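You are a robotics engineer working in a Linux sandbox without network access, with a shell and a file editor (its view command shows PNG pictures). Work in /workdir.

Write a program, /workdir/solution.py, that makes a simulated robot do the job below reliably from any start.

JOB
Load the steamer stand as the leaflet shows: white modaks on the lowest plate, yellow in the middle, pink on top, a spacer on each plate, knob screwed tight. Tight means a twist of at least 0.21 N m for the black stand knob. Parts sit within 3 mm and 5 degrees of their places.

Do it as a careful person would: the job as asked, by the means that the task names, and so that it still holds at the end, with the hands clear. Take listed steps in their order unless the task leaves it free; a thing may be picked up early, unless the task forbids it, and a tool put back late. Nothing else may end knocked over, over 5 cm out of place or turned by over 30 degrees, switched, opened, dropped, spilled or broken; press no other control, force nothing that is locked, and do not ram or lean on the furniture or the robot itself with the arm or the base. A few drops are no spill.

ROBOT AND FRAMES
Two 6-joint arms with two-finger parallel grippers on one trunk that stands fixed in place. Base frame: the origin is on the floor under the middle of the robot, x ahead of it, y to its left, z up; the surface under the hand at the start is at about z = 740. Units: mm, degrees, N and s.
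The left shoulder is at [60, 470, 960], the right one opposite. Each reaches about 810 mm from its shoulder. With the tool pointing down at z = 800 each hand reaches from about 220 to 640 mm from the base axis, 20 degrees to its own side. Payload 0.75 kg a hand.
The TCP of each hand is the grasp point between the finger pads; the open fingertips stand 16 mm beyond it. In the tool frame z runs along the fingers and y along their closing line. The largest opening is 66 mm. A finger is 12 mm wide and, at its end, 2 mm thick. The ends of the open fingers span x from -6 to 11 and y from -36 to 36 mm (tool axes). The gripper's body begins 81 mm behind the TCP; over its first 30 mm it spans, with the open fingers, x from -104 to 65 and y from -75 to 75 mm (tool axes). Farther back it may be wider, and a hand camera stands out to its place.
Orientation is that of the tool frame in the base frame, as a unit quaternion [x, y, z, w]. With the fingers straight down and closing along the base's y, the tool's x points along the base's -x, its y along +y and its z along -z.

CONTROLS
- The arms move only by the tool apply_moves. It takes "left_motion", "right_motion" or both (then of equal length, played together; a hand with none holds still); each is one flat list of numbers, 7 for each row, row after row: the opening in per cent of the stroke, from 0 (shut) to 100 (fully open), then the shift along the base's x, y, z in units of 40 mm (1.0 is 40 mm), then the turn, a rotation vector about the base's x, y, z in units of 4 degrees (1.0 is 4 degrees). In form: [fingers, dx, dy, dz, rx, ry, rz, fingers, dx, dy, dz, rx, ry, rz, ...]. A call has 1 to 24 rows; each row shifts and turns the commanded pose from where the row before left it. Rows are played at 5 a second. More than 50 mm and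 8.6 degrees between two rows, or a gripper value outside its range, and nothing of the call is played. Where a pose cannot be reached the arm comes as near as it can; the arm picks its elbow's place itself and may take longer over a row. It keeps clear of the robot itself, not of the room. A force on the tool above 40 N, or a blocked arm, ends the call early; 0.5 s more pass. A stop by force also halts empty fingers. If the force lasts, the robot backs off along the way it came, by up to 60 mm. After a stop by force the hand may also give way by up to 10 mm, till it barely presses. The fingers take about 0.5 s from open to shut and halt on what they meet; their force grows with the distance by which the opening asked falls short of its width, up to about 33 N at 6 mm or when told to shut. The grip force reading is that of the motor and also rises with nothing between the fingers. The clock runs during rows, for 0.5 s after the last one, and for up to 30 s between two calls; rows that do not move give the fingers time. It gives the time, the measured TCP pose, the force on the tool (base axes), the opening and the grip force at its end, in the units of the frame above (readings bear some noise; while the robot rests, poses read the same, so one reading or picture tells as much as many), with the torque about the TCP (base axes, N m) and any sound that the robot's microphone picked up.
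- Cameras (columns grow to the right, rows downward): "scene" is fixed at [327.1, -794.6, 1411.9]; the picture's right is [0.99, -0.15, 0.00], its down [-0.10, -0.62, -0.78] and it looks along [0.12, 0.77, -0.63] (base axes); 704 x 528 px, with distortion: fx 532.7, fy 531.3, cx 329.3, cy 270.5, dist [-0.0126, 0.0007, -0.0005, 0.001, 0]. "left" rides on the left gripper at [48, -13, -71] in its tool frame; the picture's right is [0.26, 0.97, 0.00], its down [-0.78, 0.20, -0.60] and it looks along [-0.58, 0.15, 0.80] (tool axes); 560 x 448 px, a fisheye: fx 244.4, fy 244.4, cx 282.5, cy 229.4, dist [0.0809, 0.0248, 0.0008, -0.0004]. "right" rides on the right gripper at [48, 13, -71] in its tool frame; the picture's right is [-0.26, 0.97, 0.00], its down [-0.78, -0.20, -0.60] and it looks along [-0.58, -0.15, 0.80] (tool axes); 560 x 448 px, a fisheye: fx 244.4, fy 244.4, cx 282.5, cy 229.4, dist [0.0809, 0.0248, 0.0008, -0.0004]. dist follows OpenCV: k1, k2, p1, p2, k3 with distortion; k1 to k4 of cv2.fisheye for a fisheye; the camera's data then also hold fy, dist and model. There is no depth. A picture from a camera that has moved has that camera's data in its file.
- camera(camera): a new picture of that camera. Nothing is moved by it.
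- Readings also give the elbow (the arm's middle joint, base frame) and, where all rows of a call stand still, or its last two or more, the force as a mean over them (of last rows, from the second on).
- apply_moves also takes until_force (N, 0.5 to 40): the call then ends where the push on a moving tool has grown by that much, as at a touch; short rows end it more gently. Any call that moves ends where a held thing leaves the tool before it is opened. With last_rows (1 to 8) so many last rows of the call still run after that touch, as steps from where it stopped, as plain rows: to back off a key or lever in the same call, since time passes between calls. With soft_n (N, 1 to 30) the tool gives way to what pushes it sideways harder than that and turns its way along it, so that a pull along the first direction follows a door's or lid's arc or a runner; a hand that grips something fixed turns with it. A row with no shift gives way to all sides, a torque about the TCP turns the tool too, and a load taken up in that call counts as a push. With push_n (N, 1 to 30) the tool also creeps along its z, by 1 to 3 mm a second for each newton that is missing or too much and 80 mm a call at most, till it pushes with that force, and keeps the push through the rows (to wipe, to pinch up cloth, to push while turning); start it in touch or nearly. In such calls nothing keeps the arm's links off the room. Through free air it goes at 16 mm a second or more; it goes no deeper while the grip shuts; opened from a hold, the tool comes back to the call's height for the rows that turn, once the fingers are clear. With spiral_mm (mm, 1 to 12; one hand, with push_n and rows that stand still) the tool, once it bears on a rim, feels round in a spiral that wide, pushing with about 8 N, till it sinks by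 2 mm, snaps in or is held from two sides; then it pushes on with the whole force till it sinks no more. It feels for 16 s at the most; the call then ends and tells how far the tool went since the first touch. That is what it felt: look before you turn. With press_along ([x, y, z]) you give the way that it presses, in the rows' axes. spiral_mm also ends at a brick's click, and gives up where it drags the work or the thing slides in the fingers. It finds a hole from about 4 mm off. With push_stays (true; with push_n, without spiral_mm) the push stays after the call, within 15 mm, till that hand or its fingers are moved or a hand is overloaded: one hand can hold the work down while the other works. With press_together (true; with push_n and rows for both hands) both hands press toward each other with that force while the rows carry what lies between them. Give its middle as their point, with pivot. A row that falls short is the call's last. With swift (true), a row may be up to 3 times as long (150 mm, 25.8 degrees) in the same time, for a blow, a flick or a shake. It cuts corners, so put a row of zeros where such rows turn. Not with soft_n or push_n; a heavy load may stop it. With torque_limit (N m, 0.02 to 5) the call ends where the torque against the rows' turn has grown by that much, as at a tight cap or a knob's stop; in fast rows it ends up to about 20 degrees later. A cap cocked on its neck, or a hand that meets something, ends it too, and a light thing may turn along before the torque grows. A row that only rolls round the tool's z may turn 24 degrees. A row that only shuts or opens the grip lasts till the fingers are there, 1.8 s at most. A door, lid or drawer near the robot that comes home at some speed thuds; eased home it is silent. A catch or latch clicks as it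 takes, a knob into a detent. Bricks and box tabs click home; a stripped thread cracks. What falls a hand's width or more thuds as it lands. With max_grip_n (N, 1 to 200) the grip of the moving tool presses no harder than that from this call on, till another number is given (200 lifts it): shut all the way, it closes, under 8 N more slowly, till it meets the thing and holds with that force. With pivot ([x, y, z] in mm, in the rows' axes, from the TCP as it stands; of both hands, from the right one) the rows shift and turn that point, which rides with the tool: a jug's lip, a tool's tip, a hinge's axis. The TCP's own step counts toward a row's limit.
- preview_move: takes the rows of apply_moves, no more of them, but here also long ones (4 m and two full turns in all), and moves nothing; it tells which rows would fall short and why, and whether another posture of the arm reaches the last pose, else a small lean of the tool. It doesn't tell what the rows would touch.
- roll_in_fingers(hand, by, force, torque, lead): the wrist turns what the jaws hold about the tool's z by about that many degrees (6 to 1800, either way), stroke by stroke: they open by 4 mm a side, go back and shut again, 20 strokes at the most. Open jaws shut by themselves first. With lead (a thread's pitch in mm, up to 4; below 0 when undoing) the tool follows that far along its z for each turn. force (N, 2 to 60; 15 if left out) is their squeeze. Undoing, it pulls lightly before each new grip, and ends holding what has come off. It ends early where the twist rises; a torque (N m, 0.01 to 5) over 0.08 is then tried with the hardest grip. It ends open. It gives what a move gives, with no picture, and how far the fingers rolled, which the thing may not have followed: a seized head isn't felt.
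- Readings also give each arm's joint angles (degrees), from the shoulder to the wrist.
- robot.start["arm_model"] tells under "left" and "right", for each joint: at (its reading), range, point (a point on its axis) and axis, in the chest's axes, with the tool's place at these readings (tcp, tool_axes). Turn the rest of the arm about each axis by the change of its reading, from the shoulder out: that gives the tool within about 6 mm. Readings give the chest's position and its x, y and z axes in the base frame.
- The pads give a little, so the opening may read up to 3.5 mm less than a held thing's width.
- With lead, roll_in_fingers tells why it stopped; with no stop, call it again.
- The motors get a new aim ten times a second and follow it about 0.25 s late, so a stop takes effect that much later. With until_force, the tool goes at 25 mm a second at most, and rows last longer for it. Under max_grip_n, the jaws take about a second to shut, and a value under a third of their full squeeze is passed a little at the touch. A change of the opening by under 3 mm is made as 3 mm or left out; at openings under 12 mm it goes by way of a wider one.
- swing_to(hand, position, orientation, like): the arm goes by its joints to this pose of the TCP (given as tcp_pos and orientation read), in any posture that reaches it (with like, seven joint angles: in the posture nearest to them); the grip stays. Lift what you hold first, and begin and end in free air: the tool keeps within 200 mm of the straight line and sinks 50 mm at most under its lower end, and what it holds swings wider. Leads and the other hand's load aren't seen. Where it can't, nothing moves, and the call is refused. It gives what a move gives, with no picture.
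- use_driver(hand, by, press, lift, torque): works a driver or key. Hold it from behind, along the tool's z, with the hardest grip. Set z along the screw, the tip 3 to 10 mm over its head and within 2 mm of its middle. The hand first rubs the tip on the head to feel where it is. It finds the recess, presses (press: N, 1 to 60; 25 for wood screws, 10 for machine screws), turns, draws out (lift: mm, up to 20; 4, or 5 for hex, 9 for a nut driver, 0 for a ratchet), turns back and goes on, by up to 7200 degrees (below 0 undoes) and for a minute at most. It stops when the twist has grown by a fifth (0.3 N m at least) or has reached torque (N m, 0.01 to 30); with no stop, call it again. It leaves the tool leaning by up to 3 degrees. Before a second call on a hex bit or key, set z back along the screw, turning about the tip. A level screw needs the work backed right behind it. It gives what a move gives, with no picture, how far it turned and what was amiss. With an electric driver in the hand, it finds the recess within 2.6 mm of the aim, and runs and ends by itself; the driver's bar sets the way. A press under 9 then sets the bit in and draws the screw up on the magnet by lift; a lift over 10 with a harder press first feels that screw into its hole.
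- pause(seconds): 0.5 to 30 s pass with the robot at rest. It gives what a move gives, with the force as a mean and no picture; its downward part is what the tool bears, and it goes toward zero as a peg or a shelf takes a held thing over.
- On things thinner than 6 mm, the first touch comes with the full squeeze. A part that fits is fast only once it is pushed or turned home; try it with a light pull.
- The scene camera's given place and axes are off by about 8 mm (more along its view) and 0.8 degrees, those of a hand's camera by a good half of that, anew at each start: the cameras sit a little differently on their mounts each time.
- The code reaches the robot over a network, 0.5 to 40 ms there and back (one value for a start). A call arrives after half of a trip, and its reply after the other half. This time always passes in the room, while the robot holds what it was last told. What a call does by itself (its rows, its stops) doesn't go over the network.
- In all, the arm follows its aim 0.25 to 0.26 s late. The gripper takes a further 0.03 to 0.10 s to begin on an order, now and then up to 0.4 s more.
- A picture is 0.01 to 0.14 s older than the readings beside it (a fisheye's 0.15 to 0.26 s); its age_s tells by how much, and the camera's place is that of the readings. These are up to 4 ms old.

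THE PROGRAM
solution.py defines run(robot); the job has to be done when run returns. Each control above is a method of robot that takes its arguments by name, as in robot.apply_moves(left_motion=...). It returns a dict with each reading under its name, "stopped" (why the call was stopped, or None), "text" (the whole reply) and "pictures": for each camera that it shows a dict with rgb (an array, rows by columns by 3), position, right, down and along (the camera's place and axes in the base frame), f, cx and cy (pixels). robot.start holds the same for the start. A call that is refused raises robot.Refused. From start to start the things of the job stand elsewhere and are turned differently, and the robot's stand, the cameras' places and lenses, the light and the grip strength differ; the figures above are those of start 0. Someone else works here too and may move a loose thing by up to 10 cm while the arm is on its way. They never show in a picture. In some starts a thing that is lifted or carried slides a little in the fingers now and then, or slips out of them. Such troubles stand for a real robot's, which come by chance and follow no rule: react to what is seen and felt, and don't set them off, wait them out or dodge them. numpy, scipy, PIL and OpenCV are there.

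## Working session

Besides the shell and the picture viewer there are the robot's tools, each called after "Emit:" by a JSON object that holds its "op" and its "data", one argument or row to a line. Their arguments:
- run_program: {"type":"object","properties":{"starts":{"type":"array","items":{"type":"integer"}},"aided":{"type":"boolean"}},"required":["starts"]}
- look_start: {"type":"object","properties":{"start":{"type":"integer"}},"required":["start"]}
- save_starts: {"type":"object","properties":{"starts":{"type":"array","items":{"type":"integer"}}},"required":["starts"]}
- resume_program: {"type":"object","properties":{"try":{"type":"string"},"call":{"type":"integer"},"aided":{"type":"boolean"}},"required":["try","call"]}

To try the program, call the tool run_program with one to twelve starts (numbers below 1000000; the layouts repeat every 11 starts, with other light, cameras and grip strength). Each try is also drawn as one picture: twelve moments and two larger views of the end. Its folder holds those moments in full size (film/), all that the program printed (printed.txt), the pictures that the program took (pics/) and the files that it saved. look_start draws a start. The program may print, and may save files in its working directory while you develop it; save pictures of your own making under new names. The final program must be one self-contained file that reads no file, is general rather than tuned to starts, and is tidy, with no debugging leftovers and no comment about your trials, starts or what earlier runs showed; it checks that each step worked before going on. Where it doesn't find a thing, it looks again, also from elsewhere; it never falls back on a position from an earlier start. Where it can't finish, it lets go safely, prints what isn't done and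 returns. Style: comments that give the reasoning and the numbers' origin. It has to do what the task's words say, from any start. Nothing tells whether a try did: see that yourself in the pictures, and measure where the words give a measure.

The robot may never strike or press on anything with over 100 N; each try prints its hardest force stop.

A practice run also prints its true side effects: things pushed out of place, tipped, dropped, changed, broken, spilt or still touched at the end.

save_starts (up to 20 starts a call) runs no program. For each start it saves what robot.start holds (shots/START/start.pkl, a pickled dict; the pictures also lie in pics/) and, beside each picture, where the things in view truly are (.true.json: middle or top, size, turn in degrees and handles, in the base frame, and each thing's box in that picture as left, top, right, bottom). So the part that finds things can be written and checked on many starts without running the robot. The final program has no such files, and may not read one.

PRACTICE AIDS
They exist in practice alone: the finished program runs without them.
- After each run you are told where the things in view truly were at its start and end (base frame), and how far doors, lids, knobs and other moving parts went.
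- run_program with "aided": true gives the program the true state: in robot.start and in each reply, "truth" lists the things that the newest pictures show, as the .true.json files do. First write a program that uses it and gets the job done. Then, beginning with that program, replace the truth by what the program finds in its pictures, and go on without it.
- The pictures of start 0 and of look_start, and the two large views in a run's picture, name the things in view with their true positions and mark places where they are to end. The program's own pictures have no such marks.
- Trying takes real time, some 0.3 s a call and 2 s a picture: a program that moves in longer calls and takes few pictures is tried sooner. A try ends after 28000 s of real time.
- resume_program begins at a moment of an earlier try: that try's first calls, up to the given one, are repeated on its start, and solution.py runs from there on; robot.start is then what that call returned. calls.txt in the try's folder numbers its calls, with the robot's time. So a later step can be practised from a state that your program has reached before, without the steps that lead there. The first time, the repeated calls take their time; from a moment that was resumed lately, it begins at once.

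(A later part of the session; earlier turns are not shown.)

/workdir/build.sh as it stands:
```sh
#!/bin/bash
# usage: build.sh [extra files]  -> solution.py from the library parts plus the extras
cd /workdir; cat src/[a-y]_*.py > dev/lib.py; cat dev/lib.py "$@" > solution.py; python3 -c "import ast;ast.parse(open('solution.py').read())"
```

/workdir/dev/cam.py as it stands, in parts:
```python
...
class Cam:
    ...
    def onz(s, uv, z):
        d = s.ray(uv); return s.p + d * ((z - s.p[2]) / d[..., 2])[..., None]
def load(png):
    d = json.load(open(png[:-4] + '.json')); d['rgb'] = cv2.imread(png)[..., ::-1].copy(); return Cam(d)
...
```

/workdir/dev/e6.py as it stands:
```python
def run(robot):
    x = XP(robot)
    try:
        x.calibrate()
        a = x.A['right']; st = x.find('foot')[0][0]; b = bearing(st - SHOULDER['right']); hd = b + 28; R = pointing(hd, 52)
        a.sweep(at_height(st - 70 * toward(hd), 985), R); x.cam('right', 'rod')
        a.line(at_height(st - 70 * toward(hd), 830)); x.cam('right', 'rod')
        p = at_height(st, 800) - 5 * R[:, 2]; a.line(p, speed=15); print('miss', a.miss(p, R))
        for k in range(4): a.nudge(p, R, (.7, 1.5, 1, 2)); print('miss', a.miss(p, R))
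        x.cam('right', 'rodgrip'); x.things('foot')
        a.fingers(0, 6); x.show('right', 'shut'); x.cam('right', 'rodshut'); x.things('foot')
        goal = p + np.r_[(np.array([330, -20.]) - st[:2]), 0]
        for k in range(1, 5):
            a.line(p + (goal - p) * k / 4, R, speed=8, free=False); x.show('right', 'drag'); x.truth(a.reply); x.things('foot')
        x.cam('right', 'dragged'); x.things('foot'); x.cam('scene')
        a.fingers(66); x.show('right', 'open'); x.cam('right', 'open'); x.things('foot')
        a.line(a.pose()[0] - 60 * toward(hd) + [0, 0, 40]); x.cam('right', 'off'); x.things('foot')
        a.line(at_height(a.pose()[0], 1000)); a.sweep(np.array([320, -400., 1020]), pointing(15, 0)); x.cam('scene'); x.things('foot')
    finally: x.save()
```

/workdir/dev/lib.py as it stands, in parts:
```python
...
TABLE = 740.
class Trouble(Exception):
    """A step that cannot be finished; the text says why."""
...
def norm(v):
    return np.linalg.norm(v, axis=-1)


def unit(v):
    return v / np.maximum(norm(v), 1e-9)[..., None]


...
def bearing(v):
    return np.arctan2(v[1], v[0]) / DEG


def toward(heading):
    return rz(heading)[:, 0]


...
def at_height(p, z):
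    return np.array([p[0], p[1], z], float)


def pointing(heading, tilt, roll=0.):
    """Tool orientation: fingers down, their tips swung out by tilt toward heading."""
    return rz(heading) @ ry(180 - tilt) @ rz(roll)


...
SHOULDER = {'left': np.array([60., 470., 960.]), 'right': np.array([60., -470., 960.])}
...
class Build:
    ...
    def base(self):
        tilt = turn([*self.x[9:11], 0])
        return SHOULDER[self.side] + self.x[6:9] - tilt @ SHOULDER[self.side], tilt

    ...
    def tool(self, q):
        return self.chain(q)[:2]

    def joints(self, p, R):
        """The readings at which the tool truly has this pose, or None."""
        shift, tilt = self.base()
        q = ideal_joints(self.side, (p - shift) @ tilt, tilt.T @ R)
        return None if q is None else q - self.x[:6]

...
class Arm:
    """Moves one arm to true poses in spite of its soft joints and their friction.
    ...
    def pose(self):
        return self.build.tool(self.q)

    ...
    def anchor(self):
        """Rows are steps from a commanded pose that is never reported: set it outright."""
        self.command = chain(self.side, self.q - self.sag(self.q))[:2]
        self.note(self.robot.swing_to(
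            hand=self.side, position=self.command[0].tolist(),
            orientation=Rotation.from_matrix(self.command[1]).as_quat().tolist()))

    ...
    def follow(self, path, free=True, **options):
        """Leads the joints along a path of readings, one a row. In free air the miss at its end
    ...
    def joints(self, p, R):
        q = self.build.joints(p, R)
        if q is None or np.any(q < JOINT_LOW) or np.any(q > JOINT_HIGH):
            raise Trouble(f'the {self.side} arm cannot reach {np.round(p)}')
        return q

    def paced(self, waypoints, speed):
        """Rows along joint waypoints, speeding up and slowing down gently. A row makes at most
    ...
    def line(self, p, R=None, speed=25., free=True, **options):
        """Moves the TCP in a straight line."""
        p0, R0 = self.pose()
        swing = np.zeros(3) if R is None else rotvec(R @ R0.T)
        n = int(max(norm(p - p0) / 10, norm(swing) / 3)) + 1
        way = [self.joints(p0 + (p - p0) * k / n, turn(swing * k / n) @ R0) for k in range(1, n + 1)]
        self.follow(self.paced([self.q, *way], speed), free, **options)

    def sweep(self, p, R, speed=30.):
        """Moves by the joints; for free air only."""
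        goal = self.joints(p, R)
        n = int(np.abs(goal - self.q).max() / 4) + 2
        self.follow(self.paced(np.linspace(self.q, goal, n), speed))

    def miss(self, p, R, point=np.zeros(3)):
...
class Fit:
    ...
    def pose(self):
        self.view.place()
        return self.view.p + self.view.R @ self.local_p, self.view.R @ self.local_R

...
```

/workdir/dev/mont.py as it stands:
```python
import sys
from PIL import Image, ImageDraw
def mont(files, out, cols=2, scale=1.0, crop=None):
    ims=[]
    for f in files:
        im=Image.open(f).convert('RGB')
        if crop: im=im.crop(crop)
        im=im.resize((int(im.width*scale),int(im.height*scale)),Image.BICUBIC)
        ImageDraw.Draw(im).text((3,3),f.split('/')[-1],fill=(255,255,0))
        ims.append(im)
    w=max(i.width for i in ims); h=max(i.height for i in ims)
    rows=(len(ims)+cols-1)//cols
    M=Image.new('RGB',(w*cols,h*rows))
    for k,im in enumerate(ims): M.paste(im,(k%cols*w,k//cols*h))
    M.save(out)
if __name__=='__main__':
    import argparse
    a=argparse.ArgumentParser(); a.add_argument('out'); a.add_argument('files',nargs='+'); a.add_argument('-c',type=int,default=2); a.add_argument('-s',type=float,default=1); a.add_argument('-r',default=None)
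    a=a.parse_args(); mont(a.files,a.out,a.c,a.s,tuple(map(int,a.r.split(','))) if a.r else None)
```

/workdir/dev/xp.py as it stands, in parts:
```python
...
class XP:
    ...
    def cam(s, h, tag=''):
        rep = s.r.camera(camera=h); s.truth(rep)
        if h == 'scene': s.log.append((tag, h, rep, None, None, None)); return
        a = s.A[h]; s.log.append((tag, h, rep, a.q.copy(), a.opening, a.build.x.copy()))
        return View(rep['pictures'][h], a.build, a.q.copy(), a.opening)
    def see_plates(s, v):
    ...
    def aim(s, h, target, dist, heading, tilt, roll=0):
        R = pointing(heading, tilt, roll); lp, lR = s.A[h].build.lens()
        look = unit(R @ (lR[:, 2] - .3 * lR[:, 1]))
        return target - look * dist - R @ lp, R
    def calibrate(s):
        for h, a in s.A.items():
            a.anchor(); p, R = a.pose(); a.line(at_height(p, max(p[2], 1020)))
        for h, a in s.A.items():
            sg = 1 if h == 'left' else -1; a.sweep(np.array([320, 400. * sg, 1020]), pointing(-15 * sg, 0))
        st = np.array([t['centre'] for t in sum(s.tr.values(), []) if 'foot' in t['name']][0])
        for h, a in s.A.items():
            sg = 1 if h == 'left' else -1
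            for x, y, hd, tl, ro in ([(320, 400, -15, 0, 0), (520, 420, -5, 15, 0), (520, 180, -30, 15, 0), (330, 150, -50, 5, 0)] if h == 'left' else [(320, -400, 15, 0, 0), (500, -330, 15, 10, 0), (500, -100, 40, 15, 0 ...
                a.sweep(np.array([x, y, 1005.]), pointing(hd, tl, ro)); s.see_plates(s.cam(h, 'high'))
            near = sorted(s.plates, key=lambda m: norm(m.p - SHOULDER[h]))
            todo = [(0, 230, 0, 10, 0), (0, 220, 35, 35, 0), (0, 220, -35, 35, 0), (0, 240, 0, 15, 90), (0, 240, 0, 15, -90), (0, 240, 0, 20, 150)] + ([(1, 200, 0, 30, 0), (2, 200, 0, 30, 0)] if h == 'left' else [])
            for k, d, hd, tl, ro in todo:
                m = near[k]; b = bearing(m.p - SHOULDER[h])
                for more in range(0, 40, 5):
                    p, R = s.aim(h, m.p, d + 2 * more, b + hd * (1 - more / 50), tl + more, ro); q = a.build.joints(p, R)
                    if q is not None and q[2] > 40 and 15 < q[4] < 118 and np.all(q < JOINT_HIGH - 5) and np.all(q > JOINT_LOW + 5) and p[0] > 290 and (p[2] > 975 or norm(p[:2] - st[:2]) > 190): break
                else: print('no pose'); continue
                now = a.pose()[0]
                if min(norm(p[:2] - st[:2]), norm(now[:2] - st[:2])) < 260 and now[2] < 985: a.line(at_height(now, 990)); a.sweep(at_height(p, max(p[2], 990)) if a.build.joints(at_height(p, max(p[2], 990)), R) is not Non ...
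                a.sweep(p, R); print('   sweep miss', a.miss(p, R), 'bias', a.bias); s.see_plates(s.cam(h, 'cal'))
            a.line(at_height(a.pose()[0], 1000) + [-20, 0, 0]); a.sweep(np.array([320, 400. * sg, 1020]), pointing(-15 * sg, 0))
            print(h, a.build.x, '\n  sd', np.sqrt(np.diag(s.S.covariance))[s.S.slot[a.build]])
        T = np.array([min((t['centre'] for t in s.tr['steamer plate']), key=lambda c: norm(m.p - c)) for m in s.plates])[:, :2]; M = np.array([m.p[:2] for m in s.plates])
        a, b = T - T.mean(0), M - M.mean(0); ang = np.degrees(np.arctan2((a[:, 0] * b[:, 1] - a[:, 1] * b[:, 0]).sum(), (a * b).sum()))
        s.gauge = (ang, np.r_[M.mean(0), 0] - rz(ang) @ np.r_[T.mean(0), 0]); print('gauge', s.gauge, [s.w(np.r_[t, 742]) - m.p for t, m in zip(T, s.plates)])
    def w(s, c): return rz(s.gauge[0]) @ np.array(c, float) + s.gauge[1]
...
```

```bash
cd /workdir/dev; cat > box1.py <<'E'
from cam import *
np.set_printoptions(precision=1, suppress=True)
c=load('../runs/006_start0/pics/003_scene.png')
for n,uv,z in (('top front edge',(195,126),833),('top front edge',(168,527),833),('table edge',(197,158),740),('table edge',(180,527),740),('table far corner',(500,136),740),('leaflet low near',(566,373),740),('leaflet low far',(485,229),740),('leaflet foot',(676,364),740)):
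    print(n,c.onz(np.array(uv,float),z))
E
python3 box1.py; cd ..; python3 dev/mont.py v/m.png shots/{1,2,3,4,5,6,7,8,9}/pics/000_scene.png -c 3 -s 0.8
```

```text
top front edge [181.8 550.  833. ]
top front edge [ 195.2 -501.5  833. ]
table edge [172.5 554.2 740. ]
table edge [ 189.  -456.6  740. ]
table far corner [1037.5  559.4  740. ]
leaflet low near [ 791.1 -297.4  740. ]
leaflet low far [815.4 113.1 740. ]
leaflet foot [ 980.1 -307.9  740. ]
```

View /workdir/v/m.png

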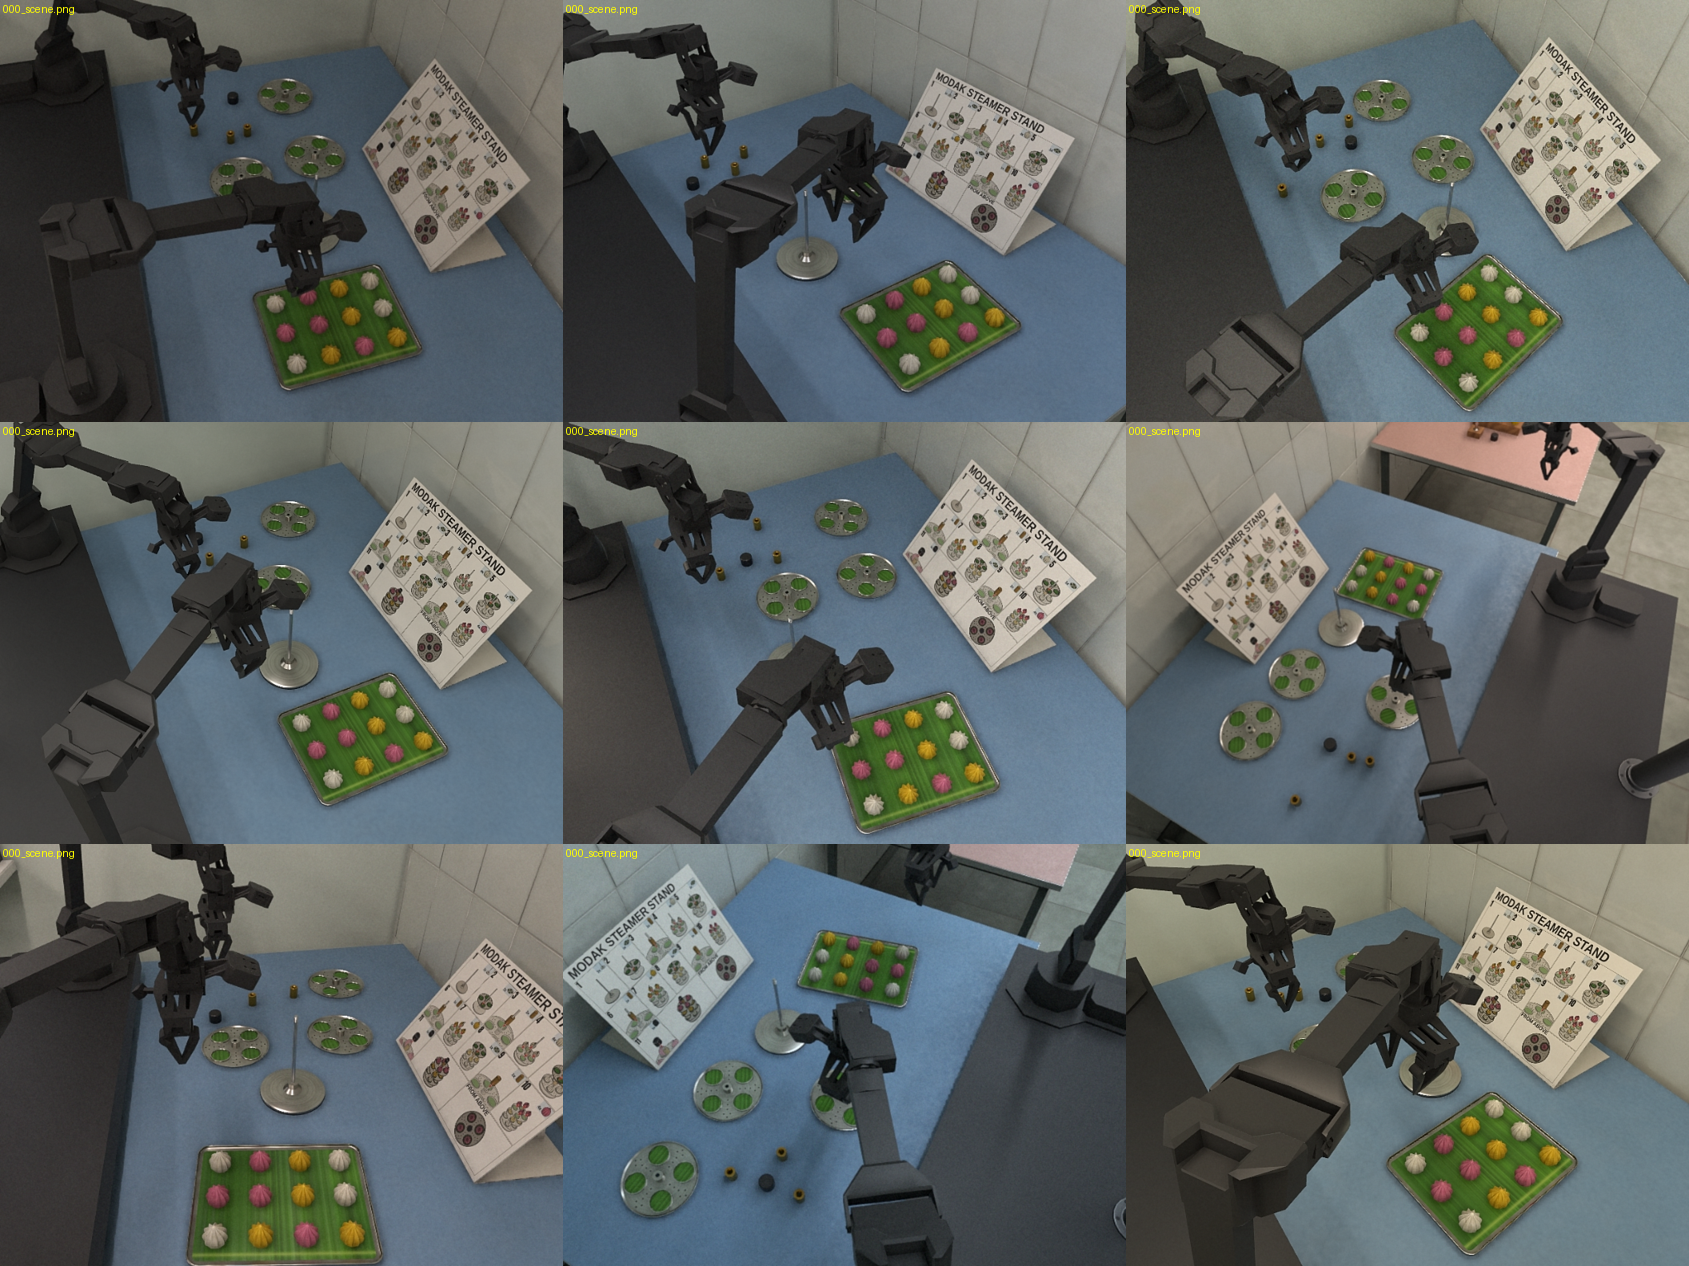

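```bash
cd /workdir/src; cat > e_plan.py <<'E'


# ------------------------------------------------------------------ planning

def box_points(x, y, z, pitch=12.):
    """Points on the faces of a box, given by its three spans."""
    axes = [np.linspace(low, high, int(np.ceil((high - low) / pitch)) + 1) for low, high in (x, y, z)]
    grid = np.stack(np.meshgrid(*axes), -1).reshape(-1, 3)
    return grid[np.any((grid == grid.min(0)) | (grid == grid.max(0)), 1)]


def finger_points():
    """The finger on the +y side with the jaws shut: a wedge that widens and thickens from its tip."""
    points = []
    for back in (0, 5, 10, 16, 23, 31, 40, 50, 60, 70, 82, 94):
        half, inner, outer = min(6 + .34 * back, 30), .07 * back, min(2 + .39 * back, 27)
        points += [(x, y, 16 - back) for x in np.linspace(-half, half, 2 + back // 20) for y in (inner, outer)]
    return np.array(points)


def hand_points(side):
    """Rail, motor, wrist, the housing on the -x side and the fisheye on its stalk (tool frame)."""
    y = -13 if side == 'left' else 13
    return np.vstack([box_points((-21, 21), (-76, 76), (-105, -80)),
                      box_points((-32, 24), (-21, 21), (-146, -105), 15),
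                      box_points((-33, 33), (-33, 33), (-230, -146), 22),
                      box_points((-106, -32), (-22, 22), (-146, -101), 15),
                      box_points((43, 66), (y - 13, y + 13), (-100, -77)),
                      box_points((20, 40), (y - 6, y + 6), (-106, -88))])


FINGER, HANDS = finger_points(), {side: hand_points(side) for side in SHOULDER}
TRUNK_FRONT, TRUNK_TOP = 200., 840.   # the robot's own base, beside the table


def column(p, radius, low, high):
    """An upright cylinder: the shape of every obstacle."""
    return [p[0], p[1], radius, low, high]


def gap(points, columns):
    """The least distance from the points to the columns, the table and the robot's base."""
    least = min(points[:, 2].min() - TABLE,
                np.maximum(points[:, 0] - TRUNK_FRONT, points[:, 2] - TRUNK_TOP).min() - 15)
    columns = np.reshape(columns, (-1, 5))
    low, high = points.min(0), points.max(0)
    near = columns[np.all((columns[:, :2] + columns[:, 2:3] + 40 > low[:2])
                          & (columns[:, :2] - columns[:, 2:3] - 40 < high[:2]), 1) & (columns[:, 4] + 40 > low[2])]
    if len(near):
        x, y, z = points.T[:, :, None]
        out = np.hypot(x - near[:, 0], y - near[:, 1]) - near[:, 2]
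        over = np.maximum(z - near[:, 4], near[:, 3] - z)
        least = min(least, np.where((out > 0) & (over > 0), np.hypot(out, over), np.maximum(out, over)).min())
    return min(least, 40.)


def hand_shape(side, opening, carried=()):
    finger = FINGER + [0, opening / 2, 0]
    return np.vstack([HANDS[side], finger, finger * [1, -1, 1], np.reshape(carried, (-1, 3))])


def strain(q):
    """How bad a posture is: nought for an easy one, one at the edge of what works. Near full
    stretch friction reads as a large force, a straight wrist cannot be steered, and folded up
    the arm meets its own base."""
    if q is None:
        return np.inf
    excess = [(60 - q[2]) / 24, (q[2] - 130) / 18, (q[1] - 60) / 9.5, (28 - q[4]) / 19, (q[4] - 108) / 14,
              (abs(q[3]) - 145) / 23, (abs(q[5]) - 145) / 23]
    return max(0, *excess) ** 2


def route(arm, goal, columns, shape, margin=22.):
    """Joint waypoints to the goal that keep the hand clear: straight by the joints if that will
    do, else by way of places above the start and the goal."""
    def room(q):
        p, R = arm.build.tool(q)
        return gap(shape @ R.T + p, columns)

    def lifted(q):
        """Postures above q, drawn in toward the shoulder where the arm is too short."""
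        p, R = arm.build.tool(q)
        inward, ways = unit(at_height(SHOULDER[arm.side] - p, 0)), [[]]
        for z in (830, 900, 985, 1030):
            for back in (0, 25, 50, 90) if z > p[2] + 20 else ():
                above = arm.build.joints(at_height(p, z) + back * inward, R)
                if above is not None and above[2] > 30 and above[4] < 122 and np.abs(above - q).max() < 150:
                    ways.append([*ways[-1], above])
                    break
        return ways

    def clear(way):
        # Close to its ends the way may be as tight as they are.
        ends = [(arm.build.tool(q)[0], room(q)) for q in (way[0], way[-1])]
        for a, b in zip(way, way[1:]):
            for q in np.linspace(a, b, int(np.abs((b - a) / [1.5, 1.5, 2, 5, 4, 6]).max()) + 2)[1:]:
                p = arm.build.tool(q)[0]
                if room(q) < min(margin, *(least - 2 + norm(p - end) / 6 for end, least in ends)):
                    return False
        return True

    ways = [[arm.q, *up, *down[::-1], goal] for up in lifted(arm.q) for down in lifted(goal)]
    for way in sorted(ways, key=lambda way: norm(np.diff([arm.build.tool(q)[0] for q in way], axis=0)).sum()):
        if clear(way):
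            return way
    raise Trouble(f'the {arm.side} arm finds no free way')
E
python3 - <<'E'
import re
f='/workdir/src/b_arm.py'; s=open(f).read()
s=s.replace('''    def sweep(self, p, R, speed=30.):
        """Moves by the joints; for free air only."""
        goal = self.joints(p, R)
        n = int(np.abs(goal - self.q).max() / 4) + 2
        self.follow(self.paced(np.linspace(self.q, goal, n), speed))
''','''    def sweep(self, way, speed=30.):
        """Moves by the joints through the waypoints; for free air only."""
        fine = [q for a, b in zip(way, way[1:]) for q in np.linspace(a, b, int(np.abs(b - a).max() / 4) + 2)[1:]]
        self.follow(self.paced([self.q, *fine], speed))
''')
open(f,'w').write(s)
f='/workdir/dev/xp.py'; s=open(f).read()
a=s.index('    def calibrate(s):'); b=s.index("        T = np.array([min(")
s=s[:a]+'''    def columns(s):
        C = []
        for t in sum(s.tr.values(), []):
            c = s.w(t['centre']); n = t['name']
            if 'foot' in n: C += [column(c, 5, 740, 940), column(c, 70, 740, 755), column(c, 18, 740, 768)]
            elif 'plate' in n: C += [column(c, 81, c[2] - 10, c[2] - 4), column(c, 11, c[2] - 10, c[2] + 10)]
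            elif 'modak' in n: C += [column(c, 19, c[2] - 20, c[2] + 3), column(c, 10, c[2], c[2] + 20)]
            else: C += [column(c, 15, c[2] - 16, c[2] + 16)]
        return C
    def go(s, h, p, R, carried=(), margin=22, columns=None):
        a = s.A[h]; a.sweep(route(a, a.joints(p, R), s.columns() if columns is None else columns, hand_shape(h, a.opening, carried), margin))
    def park(s, h):
        sg = 1 if h == 'left' else -1; s.go(h, np.array([320, 400. * sg, 1000]), pointing(-15 * sg, 0))
    def calibrate(s):
        s.gauge = (0, np.zeros(3))
        for h, a in s.A.items():
            a.anchor(); p, R = a.pose(); a.line(at_height(p, max(p[2], 1010)))
        for h in s.A: s.park(h)
        for h, a in s.A.items():
            for x, y, hd, tl, ro in ([(320, 400, -15, 0, 0), (520, 420, -5, 15, 0), (520, 180, -30, 15, 0), (330, 150, -50, 5, 0)] if h == 'left' else [(320, -400, 15, 0, 0), (500, -330, 15, 10, 0), (480, -120, 40, 15, 0), (350, -80, 55, 5, 0)]):
                s.go(h, np.array([x, y, 1005.]), pointing(hd, tl, ro)); s.see_plates(s.cam(h, 'high'))
            near = sorted(s.plates, key=lambda m: norm(m.p - SHOULDER[h]))
            todo = [(0, 230, 0, 10, 0), (0, 220, 35, 35, 0), (0, 220, -35, 35, 0), (0, 240, 0, 15, 90), (0, 240, 0, 15, -90), (0, 240, 0, 20, 150)] + ([(1, 200, 0, 30, 0), (2, 200, 0, 30, 0)] if h == 'left' else [])
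            for k, d, hd, tl, ro in todo:
                m = near[k]; b = bearing(m.p - SHOULDER[h])
                for more in range(0, 45, 5):
                    p, R = s.aim(h, m.p, d + 2 * more, b + hd * (1 - more / 50), tl + more, ro); q = a.build.joints(p, R)
                    if strain(q) < .8 and gap(hand_shape(h, 66) @ R.T + p, s.columns()) > 35: break
                else: print('no pose'); continue
                s.go(h, p, R, margin=35); s.see_plates(s.cam(h, 'cal'))
            s.park(h)
            print(h, a.build.x, '\\n  sd', np.sqrt(np.diag(s.S.covariance))[s.S.slot[a.build]])
'''+s[b:]
open(f,'w').write(s)
f='/workdir/dev/e6.py'; s=open(f).read()
s=s.replace("a.sweep(at_height(st - 70 * toward(hd), 985), R)","x.go('right', at_height(st - 70 * toward(hd), 960), R)").replace("a.line(at_height(a.pose()[0], 1000)); a.sweep(np.array([320, -400., 1020]), pointing(15, 0));","a.line(at_height(a.pose()[0], 980)); x.tr['steamer stand foot'] = x.tr['steamer stand foot'][-1:]; x.park('right');")
open(f,'w').write(s)
E
cd /workdir; ./build.sh dev/xp.py dev/e6.py; cd dev; python3 -c "
from lib import *
import pickle,time
print(len(hand_shape('left',66)))
st=pickle.load(open('../shots/0/start.pkl','rb'))
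class R: start=st
a=Arm(R,'right'); C=[column([400,-150],5,740,940)]+[column([400+70*i,-300-70*j],19,740,785) for i in range(4) for j in range(3)]
a.q=a.joints(np.array([400,-300,790.]),pointing(20,10))
t=time.time(); w=route(a,a.joints(np.array([350,0,800.]),pointing(60,10)),C,hand_shape('right',44)); print(time.time()-t,[a.build.tool(q)[0].round() for q in w])
"
```

```text
652
0.08773446083068848 [array([ 400., -300.,  790.]), array([ 400., -300.,  830.]), array([ 400., -300.,  900.]), array([ 400., -300.,  985.]), array([350.,   0., 985.]), array([350.,  -0., 900.]), array([350.,  -0., 830.]), array([350.,  -0., 800.])]
```

Emit:
{"op": "run_program", "data": {
  "starts": [0],
  "aided": true
}}

```text
start 0: the program ran to its end; ended at 171 s after 80 calls; force stops 0; side effects: none; picture: runs/009_start0/film.png
truly, at the start (base frame, mm): steamer stand foot middle [551.0, -63.0, 840.0], turned -96.0 degrees; steamer plate middle [435.0, 147.0, 750.0], turned -78.0 degrees; brass spacer middle [369.0, 281.0, 756.0], turned -13.0 degrees; white modak middle [387.0, -437.0, 764.0], turned 1.0 degrees; white modak middle [345.0, -300.0, 764.0], turned -73.0 degrees; white modak middle [551.0, -236.0, 764.0], turned -100.0 degrees; white modak middle [573.0, -305.0, 764.0], turned -63.0 degrees; steamer plate middle [692.0, 129.0, 750.0], turned -85.0 degrees; brass spacer middle [506.0, 394.0, 756.0], turned 106.0 degrees; yellow modak middle [594.0, -374.0, 764.0], turned -26.0 degrees; yellow modak middle [504.0, -326.0, 764.0], turned -174.0 degrees; yellow modak middle [456.0, -416.0, 764.0], turned 112.0 degrees; yellow modak middle [483.0, -257.0, 764.0], turned 149.0 degrees; steamer plate middle [681.0, 376.0, 750.0], turned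 145.0 degrees; brass spacer middle [302.0, 220.0, 756.0], turned 136.0 degrees; pink modak middle [414.0, -278.0, 764.0], turned 38.0 degrees
truly, at the end (base frame, mm): steamer stand foot middle [355.0, -35.0, 840.0], turned -103.0 degrees; steamer plate middle [435.0, 147.0, 750.0], turned -78.0 degrees; brass spacer middle [369.0, 281.0, 756.0], turned -13.0 degrees; white modak middle [387.0, -437.0, 764.0], turned 1.0 degrees; white modak middle [345.0, -300.0, 764.0], turned -73.0 degrees; white modak middle [551.0, -236.0, 764.0], turned -100.0 degrees; white modak middle [573.0, -305.0, 764.0], turned -63.0 degrees; steamer plate middle [692.0, 129.0, 750.0], turned -85.0 degrees; brass spacer middle [506.0, 394.0, 756.0], turned 106.0 degrees; yellow modak middle [594.0, -374.0, 764.0], turned -26.0 degrees; yellow modak middle [504.0, -326.0, 764.0], turned -174.0 degrees; yellow modak middle [456.0, -416.0, 764.0], turned 112.0 degrees; yellow modak middle [483.0, -257.0, 764.0], turned 149.0 degrees; steamer plate middle [681.0, 376.0, 750.0], turned 145.0 degrees; brass spacer middle [302.0, 220.0, 756.0], turned 136.0 degrees; pink modak middle [414.0, -278.0, 764.0], turned 38.0 degrees
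 1.4 ]
miss [ 1.21  0.3  -0.06 -0.39  0.03  1.34]
miss [ 0.78 -0.19 -0.98 -0.58  0.39  1.22]
miss [ 0.42 -0.22 -1.38 -0.62  0.48  1.22]
       steamer stand foot [550.15 -58.98 840.  ] {'size': [140.0, 140.0, 200.0], 'yaw': -96.0, 'tilt': 0, 'foot_top_z': [740.0, 940.0]}
shut right tcp [548.83 -63.   804.22] tilt 52.6 q [  31.17   50.29   76.97   78.72   31.2  -101.69] F [-2.5, -1.0, 0.8] M [-0.11, 0.18, 0.02] open 7.6 32.9 t 143.0 []
       steamer stand foot [550.15 -58.98 840.  ] {'size': [140.0, 140.0, 200.0], 'yaw': -96.0, 'tilt': 0, 'foot_top_z': [740.0, 940.0]}
drag right tcp [518.58 -74.05 804.24] tilt 52.2 q [  32.67   44.96   88.15   92.1    27.66 -114.22] F [9.9, 0.0, -0.4] M [0.33, 0.02, 0.07] open 7.6 33.2 t 146.3 []
       steamer stand foot [520.21 -69.15 840.  ] {'size': [140.0, 140.0, 200.0], 'yaw': -101.0, 'tilt': 0, 'foot_top_z': [740.0, 940.0]}
drag right tcp [462.39 -63.57 804.44] tilt 51.8 q [  37.93   39.68   99.29  110.24   25.06 -129.78] F [6.8, -1.2, 0.0] M [-0.09, 0.22, -0.1] open 7.6 33.0 t 150.4 []
       steamer stand foot [464.15 -58.47 840.  ] {'size': [140.0, 140.0, 200.0], 'yaw': -103.0, 'tilt': 0, 'foot_top_z': [740.0, 940.0]}
drag right tcp [408.72 -50.59 804.17] tilt 52.2 q [  43.88   36.14  107.68  130.13   25.02 -145.88] F [7.2, -2.0, 0.1] M [0.3, -0.11, 0.07] open 7.6 32.5 t 154.5 []
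       steamer stand foot [410.07 -44.78 840.  ] {'size': [140.0, 140.0, 200.0], 'yaw': -103.0, 'tilt': 0, 'foot_top_z': [740.0, 940.0]}
drag right tcp [352.11 -37.73 804.  ] tilt 52.0 q [  51.26   33.11  114.6   149.6    25.39 -160.31] F [8.2, 0.2, -0.1] M [-0.22, 0.14, -0.16] open 7.6 33.0 t 158.6 []
       steamer stand foot [353.99 -32.11 840.  ] {'size': [140.0, 140.0, 200.0], 'yaw': -103.0, 'tilt': 0, 'foot_top_z': [740.0, 940.0]}
       steamer stand foot [353.99 -32.11 840.  ] {'size': [140.0, 140.0, 200.0], 'yaw': -103.0, 'tilt': 0, 'foot_top_z': [740.0, 940.0]}
open right tcp [354.57 -38.91 804.48] tilt 52.1 q [  50.82   33.13  114.5   148.62   25.59 -159.88] F [2.4, 2.3, 0.6] M [-0.13, 0.02, -0.06] open 65.5 0.1 t 160.0 []
       steamer stand foot [353.99 -32.11 840.  ] {'size': [140.0, 140.0, 200.0], 'yaw': -103.0, 'tilt': 0, 'foot_top_z': [740.0, 940.0]}
       steamer stand foot [353.99 -32.11 840.  ] {'size': [140.0, 140.0, 200.0], 'yaw': -103.0, 'tilt': 0, 'foot_top_z': [740.0, 940.0]}
       steamer stand foot [353.99 -32.11 840.  ] {'size': [140.0, 140.0, 200.0], 'yaw': -103.0, 'tilt': 0, 'foot_top_z': [740.0, 940.0]}
```

```bash
cd /workdir; head -42 runs/009_start0/printed.txt; ls runs/009_start0/pics | grep png | tr '\n' ' '; python3 dev/mont.py v/m.png $(ls runs/009_start0/pics/*right.png | tail -7) $(ls runs/009_start0/pics/*scene.png | tail -2) -c 3
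```

```text
plates left 8 [18] [0. 0. 0.]
plates left 10 [20, 24] [0. 0. 0.] [ 3.62 -8.19 -0.82]
plates left 11 [23, 24] [ 5.9  -2.82  1.2 ] [ 6.02 -2.76  3.2 ]
plates left 12 [24, 21] [0. 0. 0.] [-1.66  2.06 -1.03]
plates left 11 [24, 14, 17] [ 3.12 -1.97 -1.25] [ 1.02 -1.24  0.13] [ 4.39 -0.9  -1.96]
no pose
plates left 7 [23] [ 1.48 -0.03  0.07]
plates left 8 [24, 22] [ 0.01 -0.73  0.83] [-0.31 -1.02  0.23]
plates left 8 [24, 12] [-1.47  1.36 -0.59] [-1.07  0.52 -0.34]
plates left 3 [21] [ 1.37  2.07 -0.45]
plates left 9 [23, 18] [-1.41  2.03 -1.42] [-0.5   1.72 -2.67]
plates left 5 [20] [-0.53  0.45  0.3 ]
left [-2.28  0.23 -0.1  -0.91  3.63  1.43  0.01  0.01 -1.85  0.05 -0.11 -0.29 -4.62 -5.58 -0.06 -0.25  0.1 ] 
  sd [ 1.24  0.17  0.11  0.05  0.08  0.49 10.   10.    1.16  0.08  0.11  0.24  0.45  0.74  0.04  0.04  0.49]
plates right 0 []
plates right 0 []
plates right 10 [24, 12] [ 23.02   1.93 -16.88] [ 22.89  14.76 -21.73]
plates right 11 [15] [-0.14 -1.33 -2.54]
plates right 8 [24] [1.57 3.28 1.52]
plates right 9 [23, 17] [-2.59 -0.53 -0.76] [-2.82  1.84 -2.75]
no pose
plates right 9 [24, 11] [-2.99 -3.61 -2.57] [-23.42  -5.26   9.07]
plates right 8 [23] [ 2.33 -1.25 -0.37]
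plates right 10 [24, 19] [0.55 0.14 0.46] [ 0.14 -0.02  0.48]
right [ 0.04  0.38  0.27  0.83 -3.45  0.04 -8.04 -1.06  3.37  0.18 -0.2   1.79  0.74 -5.15  0.03  0.35 -0.  ] 
  sd [0.63 0.37 0.33 0.09 0.17 0.51 8.76 7.09 2.25 0.22 0.18 0.27 0.49 1.17 0.05 0.06 0.49]
gauge (np.float64(0.3304398672066188), array([-1.2 ,  0.85,  0.  ])) [array([0.14, 0.04, 0.03]), array([-0.07,  0.09, -0.04]), array([-0.07, -0.13,  0.01])]
miss [2.2  2.99 0.98 0.26 0.27 0.17]
miss [ 0.39  0.85 -0.27 -0.13  0.37  1.4 ]
miss [ 1.21  0.3  -0.06 -0.39  0.03  1.34]
miss [ 0.78 -0.19 -0.98 -0.58  0.39  1.22]
miss [ 0.42 -0.22 -1.38 -0.62  0.48  1.22]
       steamer stand foot [550.15 -58.98 840.  ] {'size': [140.0, 140.0, 200.0], 'yaw': -96.0, 'tilt': 0, 'foot_top_z': [740.0, 940.0]}
shut right tcp [548.83 -63.   804.22] tilt 52.6 q [  31.17   50.29   76.97   78.72   31.2  -101.69] F [-2.5, -1.0, 0.8] M [-0.11, 0.18, 0.02] open 7.6 32.9 t 143.0 []
       steamer stand foot [550.15 -58.98 840.  ] {'size': [140.0, 140.0, 200.0], 'yaw': -96.0, 'tilt': 0, 'foot_top_z': [740.0, 940.0]}
drag right tcp [518.58 -74.05 804.24] tilt 52.2 q [  32.67   44.96   88.15   92.1    27.66 -114.22] F [9.9, 0.0, -0.4] M [0.33, 0.02, 0.07] open 7.6 33.2 t 146.3 []
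       steamer stand foot [520.21 -69.15 840.  ] {'size': [140.0, 140.0, 200.0], 'yaw': -101.0, 'tilt': 0, 'foot_top_z': [740.0, 940.0]}
drag right tcp [462.39 -63.57 804.44] tilt 51.8 q [  37.93   39.68   99.29  110.24   25.06 -129.78] F [6.8, -1.2, 0.0] M [-0.09, 0.22, -0.1] open 7.6 33.0 t 150.4 []
       steamer stand foot [464.15 -58.47 840.  ] {'size': [140.0, 140.0, 200.0], 'yaw': -103.0, 'tilt': 0, 'foot_top_z': [740.0, 940.0]}
drag right tcp [408.72 -50.59 804.17] tilt 52.2 q [  43.88   36.14  107.68  130.13   25.02 -145.88] F [7.2, -2.0, 0.1] M [0.3, -0.11, 0.07] open 7.6 32.5 t 154.5 []
       steamer stand foot [410.07 -44.78 840.  ] {'size': [140.0, 140.0, 200.0], 'yaw': -103.0, 'tilt': 0, 'foot_top_z': [740.0, 940.0]}
drag right tcp [352.11 -37.73 804.  ] tilt 52.0 q [  51.26   33.11  114.6   149.6    25.39 -160.31] F [8.2, 0.2, -0.1] M [-0.22, 0.14, -0.16] open 7.6 33.0 t 158.6 []
000_left.png 000_right.png 000_scene.png 009_left.png 012_left.png 014_left.png 017_left.png 019_left.png 022_left.png 024_left.png 028_left.png 033_left.png 037_left.png 040_left.png 044_right.png 047_right.png 049_right.png 052_right.png 054_right.png 057_right.png 061_right.png 065_right.png 069_right.png 074_right.png 077_right.png 084_right.png 086_right.png 093_right.png 094_scene.png 096_right.png 098_right.png 102_scene.png 
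```

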